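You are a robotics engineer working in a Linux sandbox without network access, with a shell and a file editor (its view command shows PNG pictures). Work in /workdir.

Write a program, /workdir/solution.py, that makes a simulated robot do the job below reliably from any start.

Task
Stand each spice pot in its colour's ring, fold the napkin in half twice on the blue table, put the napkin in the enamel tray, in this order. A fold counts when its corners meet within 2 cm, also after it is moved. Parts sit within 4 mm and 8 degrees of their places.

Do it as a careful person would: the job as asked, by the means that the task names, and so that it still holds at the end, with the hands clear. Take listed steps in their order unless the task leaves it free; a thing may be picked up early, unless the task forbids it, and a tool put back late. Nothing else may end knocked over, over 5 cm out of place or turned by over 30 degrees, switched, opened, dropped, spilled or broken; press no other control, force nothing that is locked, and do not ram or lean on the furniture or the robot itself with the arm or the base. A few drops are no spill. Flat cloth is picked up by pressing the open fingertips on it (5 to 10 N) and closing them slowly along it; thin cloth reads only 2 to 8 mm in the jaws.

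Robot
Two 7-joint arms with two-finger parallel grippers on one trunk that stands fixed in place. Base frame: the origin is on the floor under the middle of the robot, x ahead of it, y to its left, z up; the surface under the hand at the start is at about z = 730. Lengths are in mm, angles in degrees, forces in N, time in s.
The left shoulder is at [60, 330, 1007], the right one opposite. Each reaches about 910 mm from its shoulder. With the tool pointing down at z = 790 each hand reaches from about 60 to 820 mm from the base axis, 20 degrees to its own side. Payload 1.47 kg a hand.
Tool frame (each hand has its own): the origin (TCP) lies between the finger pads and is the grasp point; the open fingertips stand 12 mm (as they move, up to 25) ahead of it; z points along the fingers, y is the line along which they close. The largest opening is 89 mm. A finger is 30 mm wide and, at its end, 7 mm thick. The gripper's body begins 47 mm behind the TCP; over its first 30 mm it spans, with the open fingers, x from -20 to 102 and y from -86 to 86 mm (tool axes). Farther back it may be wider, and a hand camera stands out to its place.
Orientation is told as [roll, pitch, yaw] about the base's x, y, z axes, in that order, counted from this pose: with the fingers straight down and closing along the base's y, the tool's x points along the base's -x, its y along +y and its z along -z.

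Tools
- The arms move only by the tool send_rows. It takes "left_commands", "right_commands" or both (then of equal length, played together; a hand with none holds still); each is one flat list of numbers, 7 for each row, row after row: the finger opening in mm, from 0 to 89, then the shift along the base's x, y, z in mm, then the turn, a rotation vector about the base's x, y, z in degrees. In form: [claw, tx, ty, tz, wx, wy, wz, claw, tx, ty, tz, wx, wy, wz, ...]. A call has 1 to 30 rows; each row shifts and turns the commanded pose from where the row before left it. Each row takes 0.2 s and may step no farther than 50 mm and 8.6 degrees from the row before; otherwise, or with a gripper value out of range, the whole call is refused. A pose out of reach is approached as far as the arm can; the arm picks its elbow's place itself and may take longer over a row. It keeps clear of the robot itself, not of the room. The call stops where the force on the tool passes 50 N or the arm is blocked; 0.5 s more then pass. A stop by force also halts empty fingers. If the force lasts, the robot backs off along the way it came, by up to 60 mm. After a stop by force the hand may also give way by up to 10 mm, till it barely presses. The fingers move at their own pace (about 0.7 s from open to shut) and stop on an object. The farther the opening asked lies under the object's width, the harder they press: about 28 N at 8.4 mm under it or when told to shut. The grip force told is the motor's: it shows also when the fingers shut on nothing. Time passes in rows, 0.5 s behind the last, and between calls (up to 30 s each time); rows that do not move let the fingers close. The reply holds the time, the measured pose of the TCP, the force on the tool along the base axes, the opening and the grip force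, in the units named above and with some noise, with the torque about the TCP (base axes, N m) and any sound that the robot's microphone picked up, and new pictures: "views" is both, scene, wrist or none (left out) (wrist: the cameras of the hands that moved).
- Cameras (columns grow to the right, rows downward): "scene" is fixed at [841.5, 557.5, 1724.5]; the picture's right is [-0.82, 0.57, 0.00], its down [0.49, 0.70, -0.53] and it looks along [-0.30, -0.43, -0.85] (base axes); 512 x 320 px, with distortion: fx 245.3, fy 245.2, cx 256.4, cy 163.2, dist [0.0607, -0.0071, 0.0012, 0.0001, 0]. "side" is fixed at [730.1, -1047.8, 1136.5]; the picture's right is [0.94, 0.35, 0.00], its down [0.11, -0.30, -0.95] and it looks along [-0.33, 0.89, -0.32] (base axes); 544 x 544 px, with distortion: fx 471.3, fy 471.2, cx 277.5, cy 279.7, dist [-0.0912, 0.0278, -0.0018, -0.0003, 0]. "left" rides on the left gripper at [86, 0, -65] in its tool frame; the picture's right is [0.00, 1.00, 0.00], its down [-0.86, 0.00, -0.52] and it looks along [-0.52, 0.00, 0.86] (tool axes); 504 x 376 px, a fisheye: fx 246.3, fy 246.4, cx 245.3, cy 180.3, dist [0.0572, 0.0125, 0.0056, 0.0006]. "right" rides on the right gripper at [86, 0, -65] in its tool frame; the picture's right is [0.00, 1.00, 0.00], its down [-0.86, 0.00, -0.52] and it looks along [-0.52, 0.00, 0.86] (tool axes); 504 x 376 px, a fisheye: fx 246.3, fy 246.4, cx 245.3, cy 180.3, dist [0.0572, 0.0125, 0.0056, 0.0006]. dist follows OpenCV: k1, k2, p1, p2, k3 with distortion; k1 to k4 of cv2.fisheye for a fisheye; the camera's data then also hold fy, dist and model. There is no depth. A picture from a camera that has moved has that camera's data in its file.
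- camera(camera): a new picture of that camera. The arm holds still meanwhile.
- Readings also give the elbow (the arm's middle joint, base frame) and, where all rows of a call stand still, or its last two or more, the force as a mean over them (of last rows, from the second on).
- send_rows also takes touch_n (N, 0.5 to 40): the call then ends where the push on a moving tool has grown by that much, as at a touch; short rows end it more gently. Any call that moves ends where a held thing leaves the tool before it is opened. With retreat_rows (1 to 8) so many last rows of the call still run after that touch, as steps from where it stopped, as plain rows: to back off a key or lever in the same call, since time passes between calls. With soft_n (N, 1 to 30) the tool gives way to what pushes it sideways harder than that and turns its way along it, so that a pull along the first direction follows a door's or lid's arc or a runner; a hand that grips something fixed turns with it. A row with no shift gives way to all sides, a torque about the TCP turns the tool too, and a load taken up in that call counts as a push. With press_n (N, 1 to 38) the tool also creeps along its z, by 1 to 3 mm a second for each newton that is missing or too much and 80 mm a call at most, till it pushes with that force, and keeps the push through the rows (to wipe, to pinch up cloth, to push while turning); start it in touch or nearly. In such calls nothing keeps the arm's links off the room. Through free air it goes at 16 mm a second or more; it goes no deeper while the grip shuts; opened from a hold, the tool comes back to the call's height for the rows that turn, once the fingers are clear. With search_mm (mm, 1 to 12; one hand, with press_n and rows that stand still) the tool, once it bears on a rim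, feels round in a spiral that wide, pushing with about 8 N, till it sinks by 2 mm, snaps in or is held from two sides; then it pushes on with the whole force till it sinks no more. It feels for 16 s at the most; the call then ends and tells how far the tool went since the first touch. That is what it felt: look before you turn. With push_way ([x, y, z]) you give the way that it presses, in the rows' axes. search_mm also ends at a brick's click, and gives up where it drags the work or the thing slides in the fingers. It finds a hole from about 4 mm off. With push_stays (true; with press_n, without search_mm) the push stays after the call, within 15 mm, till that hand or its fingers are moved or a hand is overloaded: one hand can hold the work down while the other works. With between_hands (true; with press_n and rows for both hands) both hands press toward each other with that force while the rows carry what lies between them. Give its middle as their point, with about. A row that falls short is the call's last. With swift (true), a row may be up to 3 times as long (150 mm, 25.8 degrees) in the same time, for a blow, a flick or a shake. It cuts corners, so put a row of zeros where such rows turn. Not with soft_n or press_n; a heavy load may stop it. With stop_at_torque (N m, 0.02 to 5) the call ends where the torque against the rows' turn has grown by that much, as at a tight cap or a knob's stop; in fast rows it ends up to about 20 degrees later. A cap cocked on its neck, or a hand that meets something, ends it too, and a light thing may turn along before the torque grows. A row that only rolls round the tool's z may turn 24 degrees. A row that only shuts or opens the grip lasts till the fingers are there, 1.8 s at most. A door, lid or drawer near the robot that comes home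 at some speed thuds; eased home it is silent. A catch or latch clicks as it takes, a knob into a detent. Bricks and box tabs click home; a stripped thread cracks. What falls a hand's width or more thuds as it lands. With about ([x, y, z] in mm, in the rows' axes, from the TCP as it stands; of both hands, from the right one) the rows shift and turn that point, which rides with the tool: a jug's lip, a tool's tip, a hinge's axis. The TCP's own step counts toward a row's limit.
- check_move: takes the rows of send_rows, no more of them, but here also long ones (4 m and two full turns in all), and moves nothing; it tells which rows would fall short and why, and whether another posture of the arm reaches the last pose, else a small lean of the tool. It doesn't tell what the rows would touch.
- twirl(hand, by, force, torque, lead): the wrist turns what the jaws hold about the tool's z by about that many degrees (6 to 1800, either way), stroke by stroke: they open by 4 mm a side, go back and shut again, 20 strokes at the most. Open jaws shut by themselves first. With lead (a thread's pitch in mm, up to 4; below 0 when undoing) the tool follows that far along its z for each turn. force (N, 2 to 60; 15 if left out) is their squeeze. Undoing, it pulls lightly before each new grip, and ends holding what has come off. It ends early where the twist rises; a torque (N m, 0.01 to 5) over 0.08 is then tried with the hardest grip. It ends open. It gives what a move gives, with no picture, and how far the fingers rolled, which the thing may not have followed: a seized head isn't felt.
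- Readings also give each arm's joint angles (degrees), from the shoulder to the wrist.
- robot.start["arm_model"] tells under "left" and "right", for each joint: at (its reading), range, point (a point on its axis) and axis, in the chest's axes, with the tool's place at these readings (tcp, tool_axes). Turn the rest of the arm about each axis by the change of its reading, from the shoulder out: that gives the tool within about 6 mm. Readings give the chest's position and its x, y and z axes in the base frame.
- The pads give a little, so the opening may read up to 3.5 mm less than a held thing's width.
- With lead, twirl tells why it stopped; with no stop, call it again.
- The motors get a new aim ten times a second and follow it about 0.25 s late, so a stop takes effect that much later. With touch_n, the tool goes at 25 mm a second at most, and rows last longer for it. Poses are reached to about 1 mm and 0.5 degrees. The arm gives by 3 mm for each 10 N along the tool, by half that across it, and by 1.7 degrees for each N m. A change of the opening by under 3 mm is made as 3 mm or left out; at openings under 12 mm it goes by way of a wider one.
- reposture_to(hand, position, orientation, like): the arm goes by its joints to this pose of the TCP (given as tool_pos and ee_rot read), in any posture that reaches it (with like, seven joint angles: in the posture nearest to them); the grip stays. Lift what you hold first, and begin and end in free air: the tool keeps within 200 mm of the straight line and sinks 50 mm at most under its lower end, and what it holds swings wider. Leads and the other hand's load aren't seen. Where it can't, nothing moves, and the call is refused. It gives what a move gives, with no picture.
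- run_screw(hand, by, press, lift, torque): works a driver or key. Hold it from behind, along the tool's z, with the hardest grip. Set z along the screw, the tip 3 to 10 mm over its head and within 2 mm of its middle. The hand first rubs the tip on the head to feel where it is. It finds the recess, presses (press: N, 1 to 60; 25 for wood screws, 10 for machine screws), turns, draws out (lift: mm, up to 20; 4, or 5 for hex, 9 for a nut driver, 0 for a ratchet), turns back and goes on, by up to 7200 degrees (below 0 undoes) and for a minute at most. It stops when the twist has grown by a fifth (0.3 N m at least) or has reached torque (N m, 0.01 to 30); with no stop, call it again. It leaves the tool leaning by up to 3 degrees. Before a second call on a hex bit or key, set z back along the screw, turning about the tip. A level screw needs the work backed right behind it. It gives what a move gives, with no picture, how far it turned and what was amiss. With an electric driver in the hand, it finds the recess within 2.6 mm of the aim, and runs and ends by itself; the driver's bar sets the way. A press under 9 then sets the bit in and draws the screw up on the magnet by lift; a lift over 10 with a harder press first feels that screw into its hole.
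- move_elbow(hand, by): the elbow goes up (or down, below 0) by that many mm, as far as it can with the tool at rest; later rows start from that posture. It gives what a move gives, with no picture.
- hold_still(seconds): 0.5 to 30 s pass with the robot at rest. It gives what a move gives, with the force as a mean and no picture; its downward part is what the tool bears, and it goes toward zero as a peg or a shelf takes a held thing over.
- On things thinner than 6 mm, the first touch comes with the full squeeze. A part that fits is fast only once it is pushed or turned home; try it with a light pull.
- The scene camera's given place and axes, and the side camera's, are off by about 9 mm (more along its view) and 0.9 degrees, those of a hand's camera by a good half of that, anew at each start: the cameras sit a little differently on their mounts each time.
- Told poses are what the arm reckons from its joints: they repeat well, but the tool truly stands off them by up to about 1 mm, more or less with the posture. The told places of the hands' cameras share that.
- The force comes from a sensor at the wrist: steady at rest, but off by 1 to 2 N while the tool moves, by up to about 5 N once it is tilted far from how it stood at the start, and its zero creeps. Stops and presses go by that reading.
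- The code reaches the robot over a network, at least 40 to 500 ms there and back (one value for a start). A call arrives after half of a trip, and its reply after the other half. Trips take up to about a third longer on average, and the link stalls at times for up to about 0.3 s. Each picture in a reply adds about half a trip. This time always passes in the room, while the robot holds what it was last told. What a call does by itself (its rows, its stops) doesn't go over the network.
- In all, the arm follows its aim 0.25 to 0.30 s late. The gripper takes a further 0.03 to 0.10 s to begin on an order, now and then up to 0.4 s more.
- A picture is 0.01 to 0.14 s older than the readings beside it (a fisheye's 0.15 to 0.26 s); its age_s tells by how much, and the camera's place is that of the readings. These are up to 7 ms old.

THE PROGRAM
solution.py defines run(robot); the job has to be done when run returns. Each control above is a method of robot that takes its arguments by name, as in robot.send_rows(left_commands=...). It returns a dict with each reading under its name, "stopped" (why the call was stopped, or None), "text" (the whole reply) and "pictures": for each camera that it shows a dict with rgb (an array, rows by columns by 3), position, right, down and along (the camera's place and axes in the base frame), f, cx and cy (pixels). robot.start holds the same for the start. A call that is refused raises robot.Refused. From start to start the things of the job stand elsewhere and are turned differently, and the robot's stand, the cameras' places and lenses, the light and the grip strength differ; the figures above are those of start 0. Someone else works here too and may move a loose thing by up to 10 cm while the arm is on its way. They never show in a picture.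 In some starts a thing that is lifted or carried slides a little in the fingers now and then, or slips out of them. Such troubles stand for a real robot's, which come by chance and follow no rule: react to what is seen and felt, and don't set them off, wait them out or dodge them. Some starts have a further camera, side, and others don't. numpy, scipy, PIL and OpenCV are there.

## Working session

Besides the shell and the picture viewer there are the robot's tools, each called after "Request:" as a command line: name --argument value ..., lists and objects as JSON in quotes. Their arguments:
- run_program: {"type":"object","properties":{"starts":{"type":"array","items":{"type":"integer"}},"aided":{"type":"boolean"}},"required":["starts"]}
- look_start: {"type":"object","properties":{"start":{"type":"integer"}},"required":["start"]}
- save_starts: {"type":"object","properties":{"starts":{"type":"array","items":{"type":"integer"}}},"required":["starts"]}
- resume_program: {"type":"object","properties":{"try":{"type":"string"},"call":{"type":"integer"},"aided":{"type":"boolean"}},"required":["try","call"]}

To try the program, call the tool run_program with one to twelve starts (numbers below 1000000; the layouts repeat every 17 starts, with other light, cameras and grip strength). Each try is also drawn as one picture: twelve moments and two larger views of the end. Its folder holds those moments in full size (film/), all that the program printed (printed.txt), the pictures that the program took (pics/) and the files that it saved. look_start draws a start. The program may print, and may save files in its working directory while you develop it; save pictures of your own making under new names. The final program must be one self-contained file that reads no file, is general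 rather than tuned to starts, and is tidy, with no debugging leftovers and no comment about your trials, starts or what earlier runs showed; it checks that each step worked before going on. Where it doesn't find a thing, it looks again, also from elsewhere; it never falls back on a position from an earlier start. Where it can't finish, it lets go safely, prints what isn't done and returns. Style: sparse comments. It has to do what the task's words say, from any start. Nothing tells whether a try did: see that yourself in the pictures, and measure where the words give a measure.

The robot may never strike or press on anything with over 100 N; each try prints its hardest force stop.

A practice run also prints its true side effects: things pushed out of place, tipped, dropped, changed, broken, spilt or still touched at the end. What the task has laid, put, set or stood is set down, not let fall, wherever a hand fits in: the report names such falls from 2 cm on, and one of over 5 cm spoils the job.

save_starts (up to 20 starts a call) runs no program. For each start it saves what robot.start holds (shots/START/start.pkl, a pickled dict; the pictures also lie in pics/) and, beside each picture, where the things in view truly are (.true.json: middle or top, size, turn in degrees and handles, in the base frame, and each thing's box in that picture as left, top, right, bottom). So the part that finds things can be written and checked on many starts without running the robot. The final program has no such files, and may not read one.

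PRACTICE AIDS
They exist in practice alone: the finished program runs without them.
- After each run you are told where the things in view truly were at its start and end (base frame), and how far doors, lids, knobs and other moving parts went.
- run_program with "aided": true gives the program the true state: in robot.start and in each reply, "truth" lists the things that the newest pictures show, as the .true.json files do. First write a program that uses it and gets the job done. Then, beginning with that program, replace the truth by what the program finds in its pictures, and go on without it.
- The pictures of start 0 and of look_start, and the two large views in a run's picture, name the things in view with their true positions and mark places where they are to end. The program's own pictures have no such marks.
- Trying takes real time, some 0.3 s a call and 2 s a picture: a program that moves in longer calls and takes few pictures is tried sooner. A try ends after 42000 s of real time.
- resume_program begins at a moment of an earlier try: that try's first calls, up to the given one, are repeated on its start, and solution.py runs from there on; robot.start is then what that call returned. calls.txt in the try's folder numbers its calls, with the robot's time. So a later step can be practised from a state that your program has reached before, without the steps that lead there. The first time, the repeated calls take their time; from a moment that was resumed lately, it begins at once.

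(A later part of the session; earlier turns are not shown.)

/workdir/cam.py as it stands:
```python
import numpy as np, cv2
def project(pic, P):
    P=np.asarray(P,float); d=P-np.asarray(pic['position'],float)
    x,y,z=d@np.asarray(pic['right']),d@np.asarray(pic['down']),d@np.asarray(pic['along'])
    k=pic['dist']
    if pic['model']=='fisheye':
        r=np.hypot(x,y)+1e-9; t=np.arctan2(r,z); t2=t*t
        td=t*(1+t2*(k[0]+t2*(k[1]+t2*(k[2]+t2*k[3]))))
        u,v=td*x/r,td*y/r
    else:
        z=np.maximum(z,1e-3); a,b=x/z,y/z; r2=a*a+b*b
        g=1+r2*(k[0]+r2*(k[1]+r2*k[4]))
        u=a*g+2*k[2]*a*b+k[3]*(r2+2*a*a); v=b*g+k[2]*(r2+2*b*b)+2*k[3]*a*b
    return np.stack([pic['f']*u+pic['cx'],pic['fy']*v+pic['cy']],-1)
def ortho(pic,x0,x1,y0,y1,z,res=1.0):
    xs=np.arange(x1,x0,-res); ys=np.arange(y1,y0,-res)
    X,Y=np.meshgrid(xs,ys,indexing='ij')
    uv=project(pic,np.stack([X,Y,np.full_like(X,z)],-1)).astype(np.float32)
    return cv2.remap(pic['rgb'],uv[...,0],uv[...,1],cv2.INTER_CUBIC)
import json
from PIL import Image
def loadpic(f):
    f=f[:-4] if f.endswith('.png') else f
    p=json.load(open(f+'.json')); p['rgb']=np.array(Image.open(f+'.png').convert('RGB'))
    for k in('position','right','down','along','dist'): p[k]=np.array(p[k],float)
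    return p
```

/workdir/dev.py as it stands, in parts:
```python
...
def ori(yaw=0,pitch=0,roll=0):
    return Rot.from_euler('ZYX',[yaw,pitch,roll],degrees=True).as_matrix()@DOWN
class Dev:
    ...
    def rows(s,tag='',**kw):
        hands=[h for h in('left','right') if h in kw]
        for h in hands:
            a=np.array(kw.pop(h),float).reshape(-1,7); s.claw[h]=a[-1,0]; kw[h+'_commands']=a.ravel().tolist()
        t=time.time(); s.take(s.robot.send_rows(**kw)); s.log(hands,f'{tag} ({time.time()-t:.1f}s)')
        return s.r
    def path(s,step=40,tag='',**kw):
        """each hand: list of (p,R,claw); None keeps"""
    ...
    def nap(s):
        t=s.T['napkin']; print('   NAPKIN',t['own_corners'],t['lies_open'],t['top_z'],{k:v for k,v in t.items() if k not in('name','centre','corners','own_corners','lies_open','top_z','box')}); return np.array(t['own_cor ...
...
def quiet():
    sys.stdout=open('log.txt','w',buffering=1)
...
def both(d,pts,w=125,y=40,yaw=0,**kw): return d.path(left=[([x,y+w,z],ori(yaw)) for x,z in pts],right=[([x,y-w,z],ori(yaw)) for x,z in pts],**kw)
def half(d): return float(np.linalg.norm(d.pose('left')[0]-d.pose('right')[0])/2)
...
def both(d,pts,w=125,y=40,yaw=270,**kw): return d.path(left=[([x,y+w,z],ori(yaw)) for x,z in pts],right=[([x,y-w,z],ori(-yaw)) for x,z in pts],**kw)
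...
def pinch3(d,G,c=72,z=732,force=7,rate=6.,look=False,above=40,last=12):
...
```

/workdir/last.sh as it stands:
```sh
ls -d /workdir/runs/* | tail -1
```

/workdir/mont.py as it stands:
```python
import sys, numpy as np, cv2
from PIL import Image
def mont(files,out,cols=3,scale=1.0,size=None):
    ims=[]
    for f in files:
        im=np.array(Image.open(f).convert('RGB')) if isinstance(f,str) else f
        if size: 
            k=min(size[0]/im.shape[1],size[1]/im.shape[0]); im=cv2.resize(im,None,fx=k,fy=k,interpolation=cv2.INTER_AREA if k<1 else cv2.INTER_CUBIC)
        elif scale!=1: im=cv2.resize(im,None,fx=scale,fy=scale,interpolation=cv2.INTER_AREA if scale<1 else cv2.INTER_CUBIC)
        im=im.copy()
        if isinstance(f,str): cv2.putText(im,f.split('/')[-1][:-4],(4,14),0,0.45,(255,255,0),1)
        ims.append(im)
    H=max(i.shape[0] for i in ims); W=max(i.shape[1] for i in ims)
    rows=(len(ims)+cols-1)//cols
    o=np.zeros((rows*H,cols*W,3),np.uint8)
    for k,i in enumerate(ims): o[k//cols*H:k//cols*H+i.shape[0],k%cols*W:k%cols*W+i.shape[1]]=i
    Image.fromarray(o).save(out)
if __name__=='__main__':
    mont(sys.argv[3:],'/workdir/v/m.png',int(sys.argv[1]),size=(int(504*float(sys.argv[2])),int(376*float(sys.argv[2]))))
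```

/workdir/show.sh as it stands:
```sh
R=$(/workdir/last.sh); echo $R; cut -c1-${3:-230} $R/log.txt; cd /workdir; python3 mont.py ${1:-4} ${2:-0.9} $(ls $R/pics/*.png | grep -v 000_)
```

View /workdir/v/m.png

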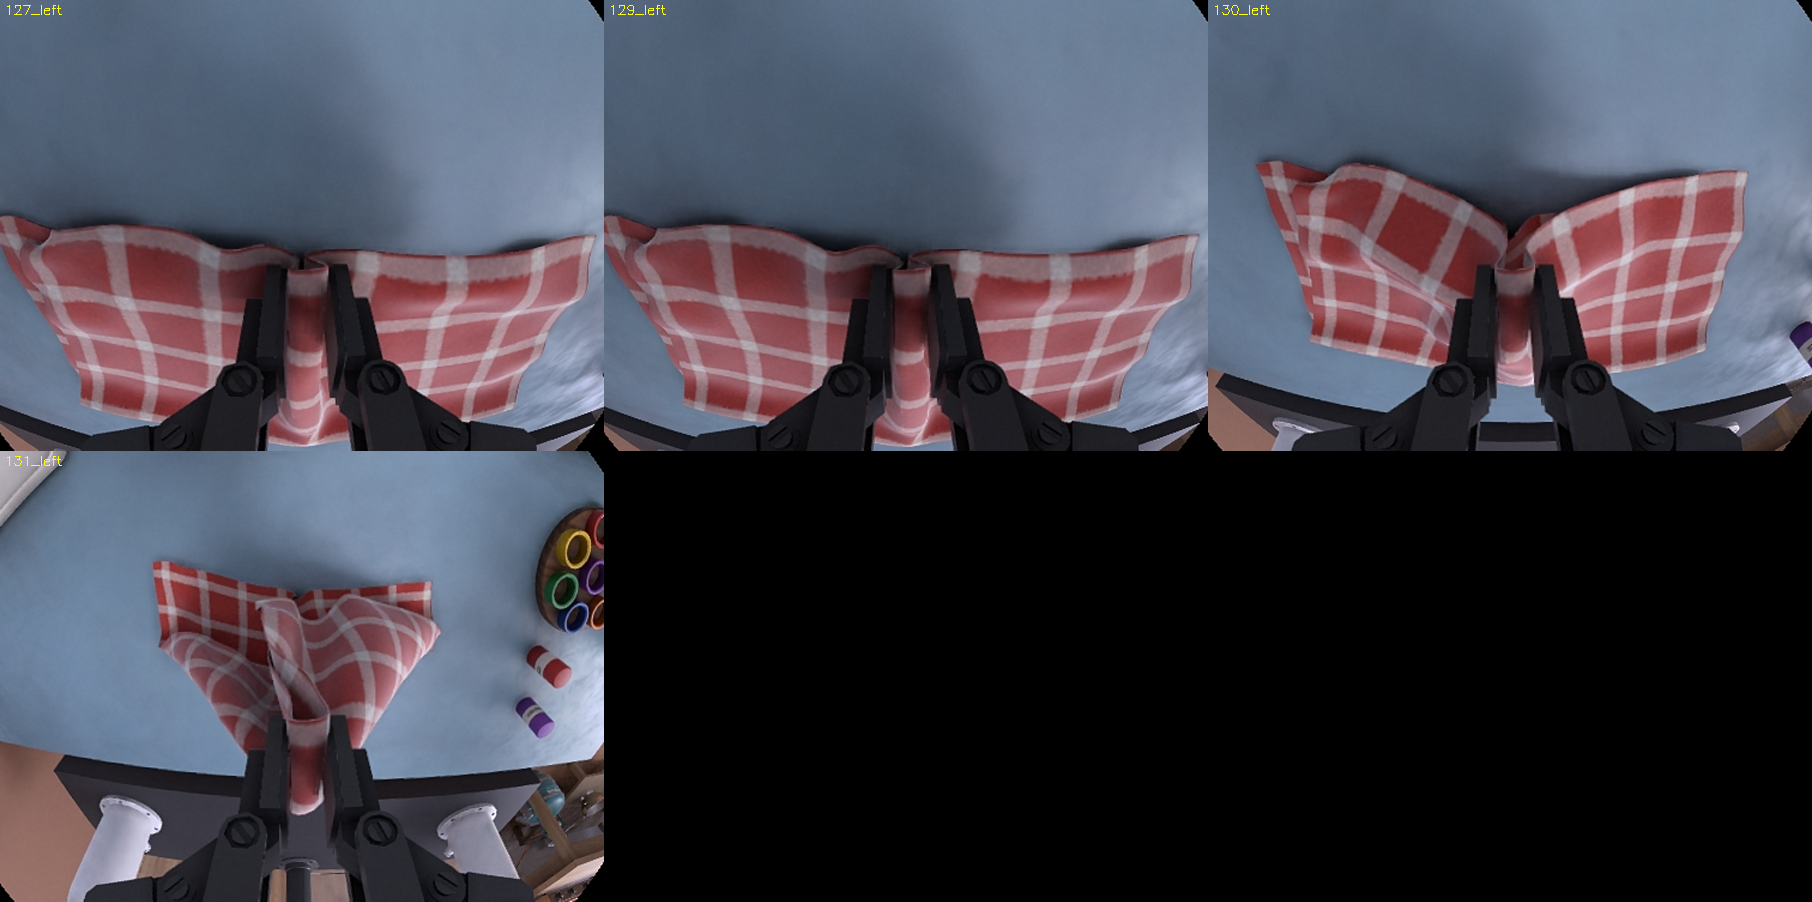

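```bash
cd /workdir && cat > zoom.py <<'E'
import sys; from PIL import Image; import numpy as np; from mont import mont
x0,y0,x1,y1,k=map(int,sys.argv[1:6])
ims=[np.array(Image.open(f).convert('RGB').crop((x0,y0,x1,y1)).resize(((x1-x0)*k,(y1-y0)*k),Image.BICUBIC)) for f in sys.argv[6:]]
mont(ims,'/workdir/v/m.png',min(len(ims),max(1,1900//((x1-x0)*k))))
E
python3 zoom.py 170 90 330 260 4 runs/017_start5/pics/134_left.png runs/017_start5/pics/135_left.png runs/017_start5/pics/136_left.png runs/018_start5/pics/129_left.png runs/018_start5/pics/130_left.png runs/018_start5/pics/131_left.png
```

```text
(no output)
```

View /workdir/v/m.png

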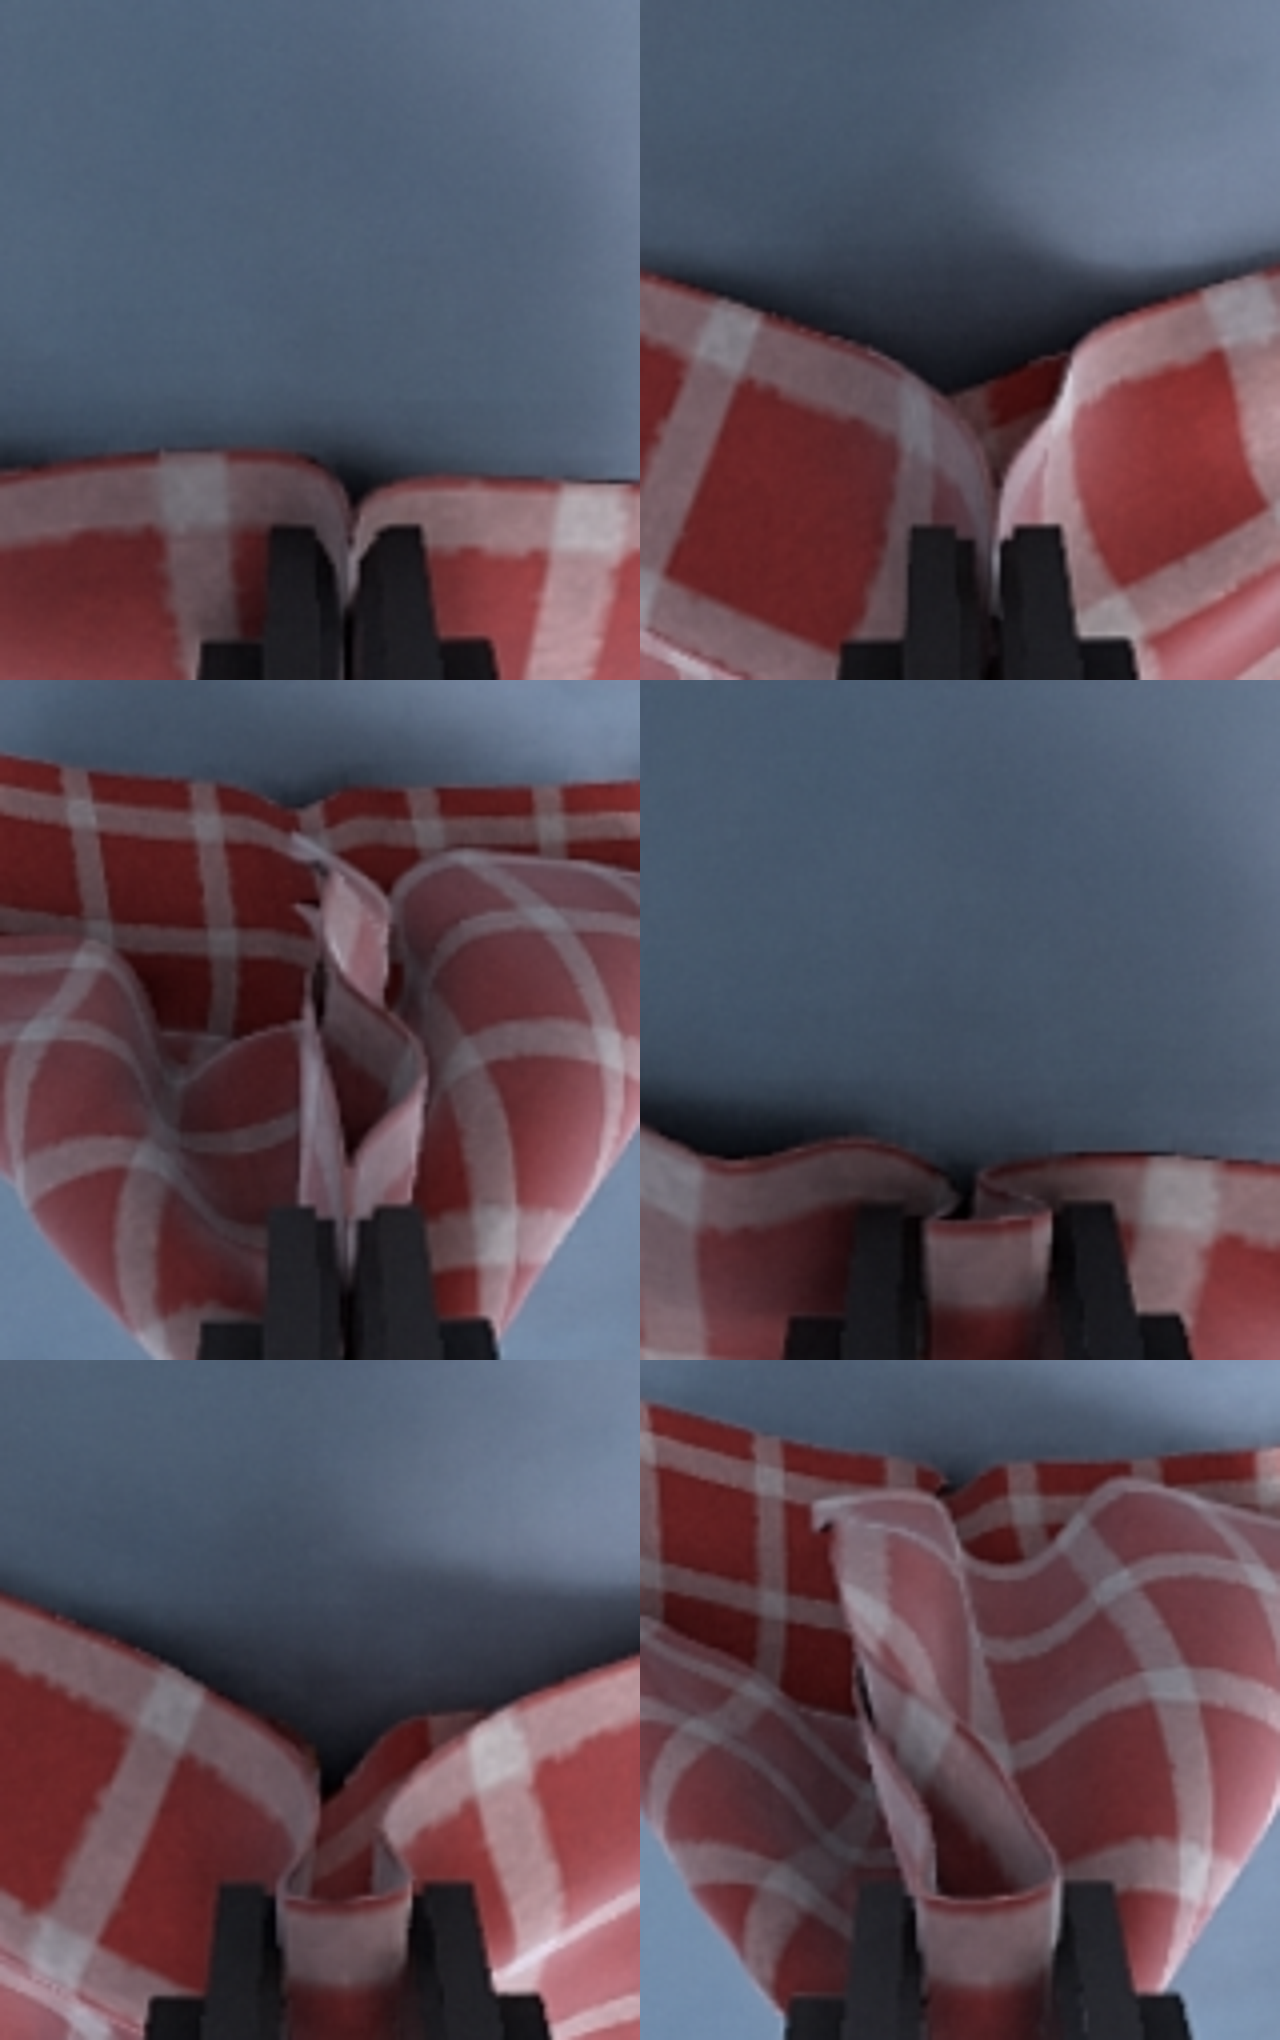

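```bash
cd /workdir && cat > solution.py <<'E'
import sys; sys.path.insert(0,'/workdir')
from dev import *
def run(robot):
    quiet(); d=Dev(robot); C=d.nap()[:,:2]
    d.claw['left']=6
    d.path(left=[([484,33,765],)],step=3); d.nap()
    d.path(left=[([484,33,810],)],views='wrist',step=10); d.nap()
    d.path(left=[([484,33,900],)],views='wrist',step=20); d.nap()
E
tail -10 runs/017_start5/calls.txt
```

```text
89 183.5 s send_rows
90 184.9 s send_rows
91 186.1 s send_rows
92 187.3 s send_rows
93 188.4 s send_rows
94 194.0 s send_rows
95 194.8 s send_rows
96 196.2 s send_rows
97 198.1 s send_rows
98 200.3 s send_rows
```

Request:
resume_program --try "017_start5" --call 93 --aided true

```text
start 5: the program ran to its end; ended at 192 s after 3 calls; force stops 0; side effects: none; picture: runs/019_start5/film.png
truly, at the start (base frame, mm): spice stand middle [548.0, -306.0, 743.0], turned -89.0 degrees; salt pot middle [447.0, -472.0, 758.0], turned 93.0 degrees; pepper pot middle [526.0, -462.0, 758.0], turned -37.0 degrees; chilli pot middle [431.0, -278.0, 758.0], turned -115.0 degrees; turmeric pot middle [618.0, -467.0, 758.0], turned 65.0 degrees; coriander pot middle [743.0, -465.0, 758.0], turned -32.0 degrees; cumin pot middle [463.0, -546.0, 758.0], turned -77.0 degrees; ginger pot middle [567.0, -519.0, 758.0], turned -179.0 degrees; cloves pot middle [350.0, -302.0, 758.0], turned 116.0 degrees; napkin middle [679.0, 411.0, 749.0], its own corners [[565.0, 458.0, 735.0], [634.0, 261.0, 735.0], [787.0, 335.0, 735.0], [718.0, 545.0, 735.0]], 39% lying open; blue table top [640.0, 45.0, 730.0], turned -90.0 degrees; linen tray top [681.0, 411.0, 734.0], turned -64.0 degrees; folded teal t-shirt middle [778.0, -262.0, 761.0], turned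 -89.0 degrees; folded teal t-shirt middle [789.0, -269.0, 740.0], turned -91.0 degrees
truly, at the end (base frame, mm): spice stand middle [548.0, -306.0, 743.0], turned -89.0 degrees; salt pot middle [447.0, -472.0, 758.0], turned 93.0 degrees; pepper pot middle [526.0, -462.0, 758.0], turned -37.0 degrees; chilli pot middle [431.0, -278.0, 758.0], turned -115.0 degrees; turmeric pot middle [618.0, -467.0, 758.0], turned 65.0 degrees; coriander pot middle [743.0, -465.0, 758.0], turned -32.0 degrees; cumin pot middle [463.0, -546.0, 758.0], turned -77.0 degrees; ginger pot middle [567.0, -519.0, 758.0], turned -179.0 degrees; cloves pot middle [350.0, -302.0, 758.0], turned 116.0 degrees; napkin middle [425.0, 28.0, 734.0], its own corners [[499.0, 193.0, 737.0], [500.0, -113.0, 731.0], [524.0, -100.0, 731.0], [492.0, 147.0, 732.0]], 50% lying open; blue table top [640.0, 45.0, 730.0], turned -90.0 degrees; linen tray top [681.0, 411.0, 734.0], turned -64.0 degrees; yellow t-shirt middle [730.0, 53.0, 763.0], its own corners (two of the hem, then the upper outer ends) [[677.0, -26.0, 732.0], [657.0, 149.0, 735.0], [725.0, 120.0, 731.0], [733.0, 31.0, 731.0]], the middle of its top edge [747.0, 117.0, 732.0], 18% lying open; folded teal t-shirt middle [778.0, -262.0, 761.0], turned -89.0 degrees; inner sleeve middle [470.0, -665.0, 767.0], turned 0.0 degrees; folded teal t-shirt middle [789.0, -269.0, 740.0], turned -91.0 degrees
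```

```bash
cd /workdir && ./show.sh 3 1.0
```

```text
/workdir/runs/019_start5
   NAPKIN [[503.0, 185.0, 737.0], [500.0, -113.0, 731.0], [509.0, -119.0, 731.0], [485.0, 153.0, 732.0]] 0.48 753.0 {}
 (3.5s) t 189.8  | l [482.5, 34.6, 760.3] y-177.0 F[-0.3, 0.0, -0.5] gap 4.4 g0.1
   NAPKIN [[499.0, 192.0, 737.0], [500.0, -113.0, 731.0], [510.0, -116.0, 731.0], [481.0, 160.0, 732.0]] 0.49 754.0 {}
 (4.9s) t 191.4  | l [483.5, 33.4, 810.0] y-177.0 F[-0.1, -0.2, -0.9] gap 4.4 g0.0
   NAPKIN [[499.0, 193.0, 737.0], [500.0, -113.0, 731.0], [524.0, -100.0, 731.0], [492.0, 147.0, 732.0]] 0.5 778.0 {}
 (2.1s) t 192.2 stopped in row 1 (left hand): the held thing left the tool; the commanded p | l [483.2, 32.7, 823.0] y-177.1 F[-0.5, 0.1, -0.8] gap 6.4 g0.1
   NAPKIN [[499.0, 193.0, 737.0], [500.0, -113.0, 731.0], [524.0, -100.0, 731.0], [492.0, 147.0, 732.0]] 0.5 766.0 {}
```

```bash
cd /workdir && cat > solution.py <<'E'
import sys; sys.path.insert(0,'/workdir')
from dev import *
def run(robot):
    quiet(); d=Dev(robot); C=d.nap()[:,:2]
    pinch3(d,{'left':([478,26],183,[0,0])},c=78,z=734,force=7,look=True)
    d.path(left=[([478,26,810],)],views='wrist',step=10); d.nap()
    d.path(left=[([478,26,950],)],views='wrist',step=20); d.nap()
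E
```

```text
(no output)
```

Request:
resume_program --try "016_start5" --call 87 --aided true

```text
start 5: the program ran to its end; ended at 196 s after 6 calls; force stops 0; side effects: napkin is still touched; picture: runs/020_start5/film.png
truly, at the start (base frame, mm): spice stand middle [548.0, -306.0, 743.0], turned -89.0 degrees; salt pot middle [447.0, -472.0, 758.0], turned 93.0 degrees; pepper pot middle [526.0, -462.0, 758.0], turned -37.0 degrees; chilli pot middle [431.0, -278.0, 758.0], turned -115.0 degrees; turmeric pot middle [618.0, -467.0, 758.0], turned 65.0 degrees; coriander pot middle [743.0, -465.0, 758.0], turned -32.0 degrees; cumin pot middle [463.0, -546.0, 758.0], turned -77.0 degrees; ginger pot middle [567.0, -519.0, 758.0], turned -179.0 degrees; cloves pot middle [350.0, -302.0, 758.0], turned 116.0 degrees; napkin middle [679.0, 411.0, 749.0], its own corners [[565.0, 458.0, 735.0], [634.0, 261.0, 735.0], [787.0, 335.0, 735.0], [718.0, 545.0, 735.0]], 39% lying open; blue table top [640.0, 45.0, 730.0], turned -90.0 degrees; linen tray top [681.0, 411.0, 734.0], turned -64.0 degrees; folded teal t-shirt middle [778.0, -262.0, 761.0], turned -89.0 degrees; folded teal t-shirt middle [789.0, -269.0, 740.0], turned -91.0 degrees
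truly, at the end (base frame, mm): spice stand middle [548.0, -306.0, 743.0], turned -89.0 degrees; salt pot middle [447.0, -472.0, 758.0], turned 93.0 degrees; pepper pot middle [526.0, -462.0, 758.0], turned -37.0 degrees; chilli pot middle [431.0, -278.0, 758.0], turned -115.0 degrees; turmeric pot middle [618.0, -467.0, 758.0], turned 65.0 degrees; coriander pot middle [743.0, -465.0, 758.0], turned -32.0 degrees; cumin pot middle [463.0, -546.0, 758.0], turned -77.0 degrees; ginger pot middle [567.0, -519.0, 758.0], turned -179.0 degrees; cloves pot middle [350.0, -302.0, 758.0], turned 116.0 degrees; napkin middle [441.0, 20.0, 849.0], its own corners [[523.0, 15.0, 783.0], [489.0, 32.0, 779.0], [500.0, 17.0, 796.0], [498.0, 22.0, 810.0]], 12% lying open; blue table top [640.0, 45.0, 730.0], turned -90.0 degrees; linen tray top [681.0, 411.0, 734.0], turned -64.0 degrees; yellow t-shirt middle [730.0, 53.0, 763.0], its own corners (two of the hem, then the upper outer ends) [[677.0, -26.0, 732.0], [657.0, 149.0, 735.0], [725.0, 120.0, 731.0], [733.0, 31.0, 731.0]], the middle of its top edge [747.0, 117.0, 732.0], 18% lying open; inner sleeve middle [470.0, -665.0, 767.0], turned 0.0 degrees; folded teal t-shirt middle [778.0, -262.0, 761.0], turned -89.0 degrees
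```

```bash
cd /workdir && ./show.sh 3 1.2 && python3 zoom.py 150 80 350 280 3 $(ls $(./last.sh)/pics/*.png | tail -4)
```

```text
/workdir/runs/020_start5
   NAPKIN [[485.0, 205.0, 737.0], [491.0, -124.0, 731.0], [491.0, -142.0, 731.0], [470.0, 171.0, 732.0]] 0.52 747.0 {}
 (1.4s) t 182.2  | l [478.3, 26.6, 753.2] y-176.8 F[-0.1, 0.4, -0.3] gap 78.1 g0.1
press (2.5s) t 183.4  | l [478.9, 26.3, 747.0] y-176.6 F[-1.7, 0.9, 6.0] gap 78.8 g1.7
gather (9.0s) t 186.2  | l [480.2, 25.9, 756.5] y-176.6 F[-1.0, 0.9, 7.7] gap 11.7 g1.9
   NAPKIN [[509.0, 174.0, 737.0], [507.0, -99.0, 731.0], [515.0, -104.0, 731.0], [491.0, 136.0, 732.0]] 0.46 765.0 {}
shut (22.9s) t 192.1  | l [480.3, 26.1, 756.0] y-177.0 F[-0.9, 1.1, 7.4] gap 3.3 g7.0
   NAPKIN [[514.0, 169.0, 737.0], [508.0, -100.0, 731.0], [519.0, -98.0, 731.0], [495.0, 131.0, 732.0]] 0.45 765.0 {}
 (7.6s) t 193.9  | l [476.1, 26.6, 805.6] y-177.0 F[-0.5, 0.2, -0.7] gap 3.3 g7.0
   NAPKIN [[521.0, 149.0, 737.0], [512.0, -89.0, 731.0], [531.0, -71.0, 731.0], [499.0, 112.0, 732.0]] 0.42 814.0 {}
 (9.6s) t 196.2  | l [477.7, 26.0, 949.5] y-177.0 F[-0.5, 0.0, -1.0] gap 3.3 g6.8
   NAPKIN [[523.0, 15.0, 783.0], [488.0, 32.0, 779.0], [500.0, 17.0, 796.0], [497.0, 22.0, 809.0]] 0.12 958.0 {}
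```

View /workdir/v/m.png

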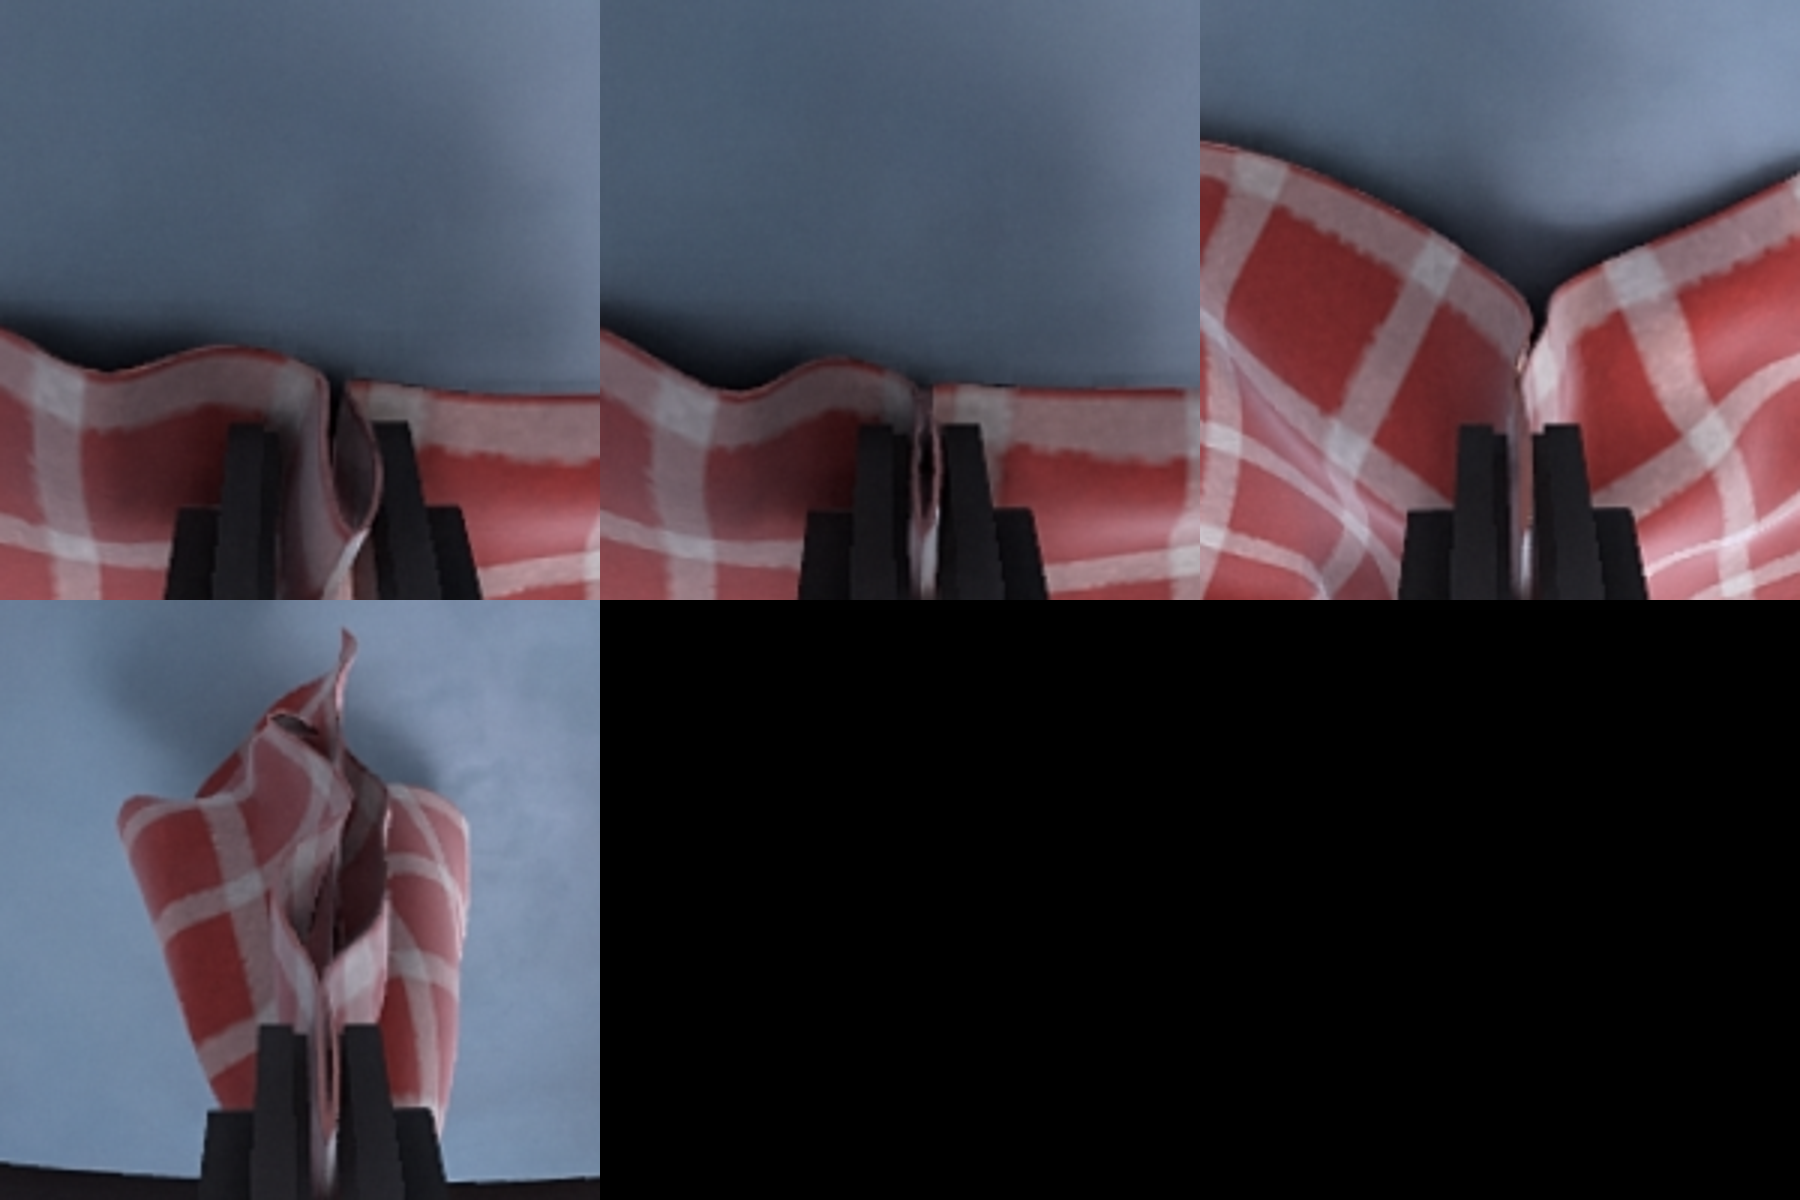

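```bash
cd /workdir && cat >> dev.py <<'E'
def rock(d,c,w,angles,phi=90,show=True,step=30):
    u=np.array([np.cos(np.radians(phi)),np.sin(np.radians(phi)),0]); n=np.cross(u,[0,0,1]); c=np.array(c,float)
    a0=0
    for a in angles:
        L=[];Rr=[]
        for b in np.linspace(a0,a,int(np.ceil(abs(a-a0)/6))+1)[1:]:
            Q=Rot.from_rotvec(np.radians(b)*n).as_matrix()
            L.append((c+Q@u*w,Q@ori(phi+180))); Rr.append((c-Q@u*w,Q@ori(phi)))
        d.path(left=L,right=Rr,step=step,tag=f'rock {a}'); a0=a
        if show: d.nap()
E
cat > solution.py <<'E'
import sys; sys.path.insert(0,'/workdir')
from dev import *
def run(robot):
    quiet(); d=Dev(robot); C=d.nap()[:,:2]
    w=half(d)-2
    both(d,[(440,1000)],w=w,y=20,step=30); d.nap()
    rock(d,[440,20,1000],w,[25,0,-25,0,12,0])
    both(d,[(440,1000)],w=w,y=20,step=30,views='wrist'); d.nap()
    for k in range(2):
        sh=[[0,x,0,0,0,0,0] for x in (60,0,-120,0,120,0,-120,0,60,0)]
        d.rows(left=sh,right=sh,swift=True,views='wrist'); d.nap()
E
tail -10 runs/014_start5/calls.txt
```

```text
69 152.2 s send_rows
70 153.4 s send_rows
71 156.1 s send_rows
72 158.4 s send_rows
73 159.7 s send_rows
74 161.1 s send_rows
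75 165.0 s send_rows
76 166.5 s send_rows
77 167.8 s send_rows
78 169.4 s send_rows
```

Request:
resume_program --try "014_start5" --call 73 --aided true

```text
start 5: the program ran to its end; ended at 176 s after 10 calls; force stops 0; side effects: napkin is still touched; picture: runs/021_start5/film.png
truly, at the start (base frame, mm): spice stand middle [548.0, -306.0, 743.0], turned -89.0 degrees; salt pot middle [447.0, -472.0, 758.0], turned 93.0 degrees; pepper pot middle [526.0, -462.0, 758.0], turned -37.0 degrees; chilli pot middle [431.0, -278.0, 758.0], turned -115.0 degrees; turmeric pot middle [618.0, -467.0, 758.0], turned 65.0 degrees; coriander pot middle [743.0, -465.0, 758.0], turned -32.0 degrees; cumin pot middle [463.0, -546.0, 758.0], turned -77.0 degrees; ginger pot middle [567.0, -519.0, 758.0], turned -179.0 degrees; cloves pot middle [350.0, -302.0, 758.0], turned 116.0 degrees; napkin middle [679.0, 411.0, 749.0], its own corners [[565.0, 458.0, 735.0], [634.0, 261.0, 735.0], [787.0, 335.0, 735.0], [718.0, 545.0, 735.0]], 39% lying open; blue table top [640.0, 45.0, 730.0], turned -90.0 degrees; linen tray top [681.0, 411.0, 734.0], turned -64.0 degrees; folded teal t-shirt middle [778.0, -262.0, 761.0], turned -89.0 degrees; folded teal t-shirt middle [789.0, -269.0, 740.0], turned -91.0 degrees
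truly, at the end (base frame, mm): spice stand middle [548.0, -306.0, 743.0], turned -89.0 degrees; salt pot middle [447.0, -472.0, 758.0], turned 93.0 degrees; pepper pot middle [526.0, -462.0, 758.0], turned -37.0 degrees; chilli pot middle [431.0, -278.0, 758.0], turned -115.0 degrees; turmeric pot middle [618.0, -467.0, 758.0], turned 65.0 degrees; coriander pot middle [743.0, -465.0, 758.0], turned -32.0 degrees; cumin pot middle [463.0, -546.0, 758.0], turned -77.0 degrees; ginger pot middle [567.0, -519.0, 758.0], turned -179.0 degrees; cloves pot middle [350.0, -302.0, 758.0], turned 116.0 degrees; napkin middle [429.0, 27.0, 903.0], its own corners [[407.0, 207.0, 832.0], [405.0, -123.0, 829.0], [406.0, -140.0, 833.0], [407.0, 180.0, 843.0]], 15% lying open; blue table top [640.0, 45.0, 730.0], turned -90.0 degrees; linen tray top [681.0, 411.0, 734.0], turned -64.0 degrees; yellow t-shirt middle [730.0, 53.0, 763.0], its own corners (two of the hem, then the upper outer ends) [[677.0, -26.0, 732.0], [657.0, 149.0, 735.0], [725.0, 120.0, 731.0], [733.0, 31.0, 731.0]], the middle of its top edge [747.0, 117.0, 732.0], 18% lying open; enamel tray middle [681.0, 411.0, 742.0], turned -64.0 degrees; folded teal t-shirt middle [778.0, -262.0, 761.0], turned -89.0 degrees
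```

```bash
cd /workdir && ./show.sh 4 0.9
```

```text
/workdir/runs/021_start5
   NAPKIN [[433.0, 206.0, 776.0], [430.0, -123.0, 773.0], [430.0, -138.0, 776.0], [428.0, 166.0, 791.0]] 0.08 936.0 {}
 (3.8s) t 160.7  | l [440.5, 169.6, 999.9] y-89.8 F[-0.2, 0.0, -0.4] gap 2.0 g27.6 | r [440.0, -130.7, 998.9] y90.2 F[0.1, 0.0, 0.0] gap 2.0 g26.4
   NAPKIN [[439.0, 207.0, 829.0], [432.0, -123.0, 824.0], [431.0, -139.0, 827.0], [433.0, 171.0, 843.0]] 0.09 989.0 {}
rock 25 (5.3s) t 162.3  | l [439.4, 155.4, 1063.3] y-90.2 F[-0.6, 0.2, -0.8] gap 2.0 g27.5 | r [439.9, -115.6, 936.8] y90.1 F[0.2, 0.1, -0.1] gap 2.0 g27.1
   NAPKIN [[427.0, 261.0, 924.0], [434.0, -37.0, 781.0], [434.0, -53.0, 776.0], [428.0, 204.0, 912.0]] 0.11 1061.0 {}
rock 0 (5.0s) t 164.0  | l [440.6, 170.6, 1000.1] y-90.0 F[-0.5, 0.1, -0.8] gap 2.0 g28.1 | r [440.8, -130.0, 1000.2] y89.9 F[0.3, 0.3, 0.2] gap 2.0 g27.2
   NAPKIN [[439.0, 207.0, 829.0], [433.0, -122.0, 826.0], [432.0, -139.0, 828.0], [433.0, 170.0, 843.0]] 0.09 989.0 {}
rock -25 (5.0s) t 165.6  | l [439.7, 156.4, 936.0] y-89.7 F[0.1, 0.5, -0.1] gap 2.0 g27.7 | r [439.9, -115.8, 1064.0] y90.1 F[-0.1, 0.1, -0.5] gap 2.0 g27.2
   NAPKIN [[439.0, 117.0, 765.0], [427.0, -180.0, 902.0], [423.0, -193.0, 912.0], [433.0, 92.0, 793.0]] 0.09 1051.0 {}
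rock 0 (5.9s) t 167.2  | l [439.3, 169.5, 1000.9] y-90.0 F[-0.3, 0.2, -0.8] gap 2.0 g28.1 | r [439.3, -130.3, 1000.7] y90.0 F[0.2, 0.1, 0.0] gap 2.0 g27.7
   NAPKIN [[438.0, 207.0, 829.0], [431.0, -123.0, 826.0], [431.0, -139.0, 828.0], [431.0, 173.0, 843.0]] 0.1 990.0 {}
rock 12 (3.6s) t 168.2  | l [441.0, 166.6, 1031.5] y-89.9 F[-0.5, 0.3, -0.3] gap 2.0 g27.8 | r [440.2, -126.1, 968.7] y90.1 F[-0.2, 0.5, 0.4] gap 2.0 g27.2
   NAPKIN [[440.0, 239.0, 871.0], [433.0, -84.0, 799.0], [433.0, -101.0, 798.0], [434.0, 203.0, 878.0]] 0.1 1024.0 {}
rock 0 (3.6s) t 169.2  | l [439.5, 170.1, 999.3] y-90.3 F[0.1, 0.1, -0.4] gap 2.0 g27.6 | r [440.3, -130.2, 998.6] y90.0 F[0.0, -0.1, -0.1] gap 2.0 g27.3
   NAPKIN [[437.0, 207.0, 828.0], [433.0, -122.0, 824.0], [432.0, -139.0, 827.0], [432.0, 173.0, 842.0]] 0.09 988.0 {}
 (3.9s) t 170.0  | l [440.4, 169.7, 1000.0] y-90.2 F[-0.3, 0.1, -0.5] gap 2.0 g27.3 | r [440.3, -130.1, 1000.1] y89.9 F[0.3, 0.0, 0.2] gap 2.0 g26.8
   NAPKIN [[438.0, 207.0, 829.0], [431.0, -122.0, 826.0], [430.0, -139.0, 828.0], [433.0, 173.0, 843.0]] 0.1 989.0 {}
 (8.7s) t 172.9  | l [440.4, 170.2, 1000.5] y-90.1 F[-0.6, 0.2, -0.3] gap 2.0 g28.0 | r [440.2, -130.2, 1000.1] y89.8 F[0.0, 0.2, 0.2] gap 2.0 g27.2
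   NAPKIN [[407.0, 207.0, 833.0], [411.0, -123.0, 827.0], [410.0, -137.0, 832.0], [411.0, 175.0, 838.0]] 0.13 989.0 {}
 (9.5s) t 175.9  | l [440.5, 170.5, 1000.2] y-89.9 F[-0.2, 0.0, -0.7] gap 2.0 g28.1 | r [439.9, -130.2, 1000.0] y89.8 F[0.3, 0.2, 0.0] gap 2.0 g27.7
   NAPKIN [[378.0, 205.0, 842.0], [378.0, -122.0, 839.0], [381.0, -136.0, 847.0], [383.0, 179.0, 854.0]] 0.22 988.0 {}
```

View /workdir/v/m.png

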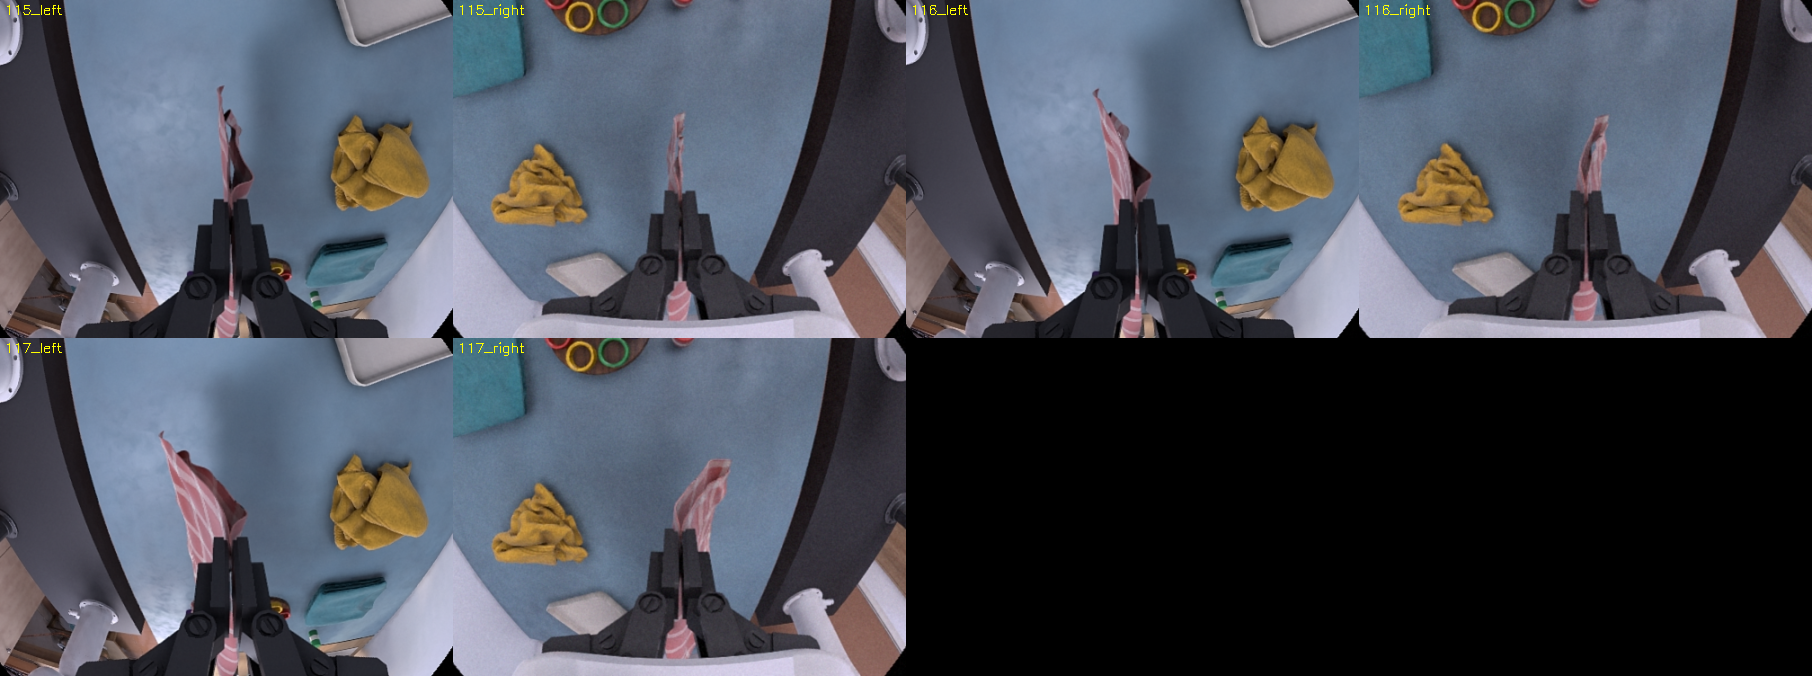

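```bash
cd /workdir && for r in 007 008 009 010; do echo == $r; grep NAPKIN runs/${r}_start5/log.txt runs/${r}_start5/printed.txt 2>/dev/null| tail -1 | cut -c1-200; ls runs/${r}_start5/pics/*.png | tail -3; done; python3 - <<'E'
import sys; sys.path.insert(0,'/workdir')
from cam import *; from mont import mont; import glob
ims=[]
for r in ('008','009','010'):
    fs=sorted(glob.glob(f'/workdir/runs/{r}_start5/pics/*_left.png'))[-1:]+sorted(glob.glob(f'/workdir/runs/{r}_start5/pics/*_right.png'))[-1:]
    for f in fs:
        im=ortho(loadpic(f),160,680,-240,280,731,0.85); cv2.putText(im,f[14:17]+f[-14:-4],(10,25),0,0.5,(255,255,0),1); ims.append(im)
mont(ims[::2]+ims[1::2],'/workdir/v/m.png',3)
E
```

```text
== 007
runs/007_start5/log.txt:   NAPKIN [[375.0, 138.0, 1073.0], [393.0, -139.0, 1045.0], [460.0, -124.0, 900.0], [419.0, 49.0, 774.0]] 0.2 1097.0 {}
runs/007_start5/pics/039_left.png
runs/007_start5/pics/039_right.png
runs/007_start5/pics/042_scene.png
== 008
runs/008_start5/log.txt:   NAPKIN [[239.0, 184.0, 731.0], [225.0, -126.0, 731.0], [482.0, -113.0, 731.0], [563.0, 90.0, 731.0]] 0.78 763.0 {}
runs/008_start5/pics/043_scene.png
runs/008_start5/pics/049_left.png
runs/008_start5/pics/049_right.png
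== 009
runs/009_start5/log.txt:   NAPKIN [[263.0, -198.0, 734.0], [287.0, -137.0, 731.0], [576.0, -103.0, 731.0], [478.0, -94.0, 731.0]] 0.38 760.0 {}
runs/009_start5/pics/058_right.png
runs/009_start5/pics/064_left.png
runs/009_start5/pics/064_right.png
== 010
runs/010_start5/log.txt:   NAPKIN [[230.0, 194.0, 731.0], [259.0, -114.0, 731.0], [578.0, -110.0, 731.0], [501.0, 131.0, 731.0]] 0.92 750.0 {}
runs/010_start5/pics/069_right.png
runs/010_start5/pics/079_left.png
runs/010_start5/pics/079_right.png
```

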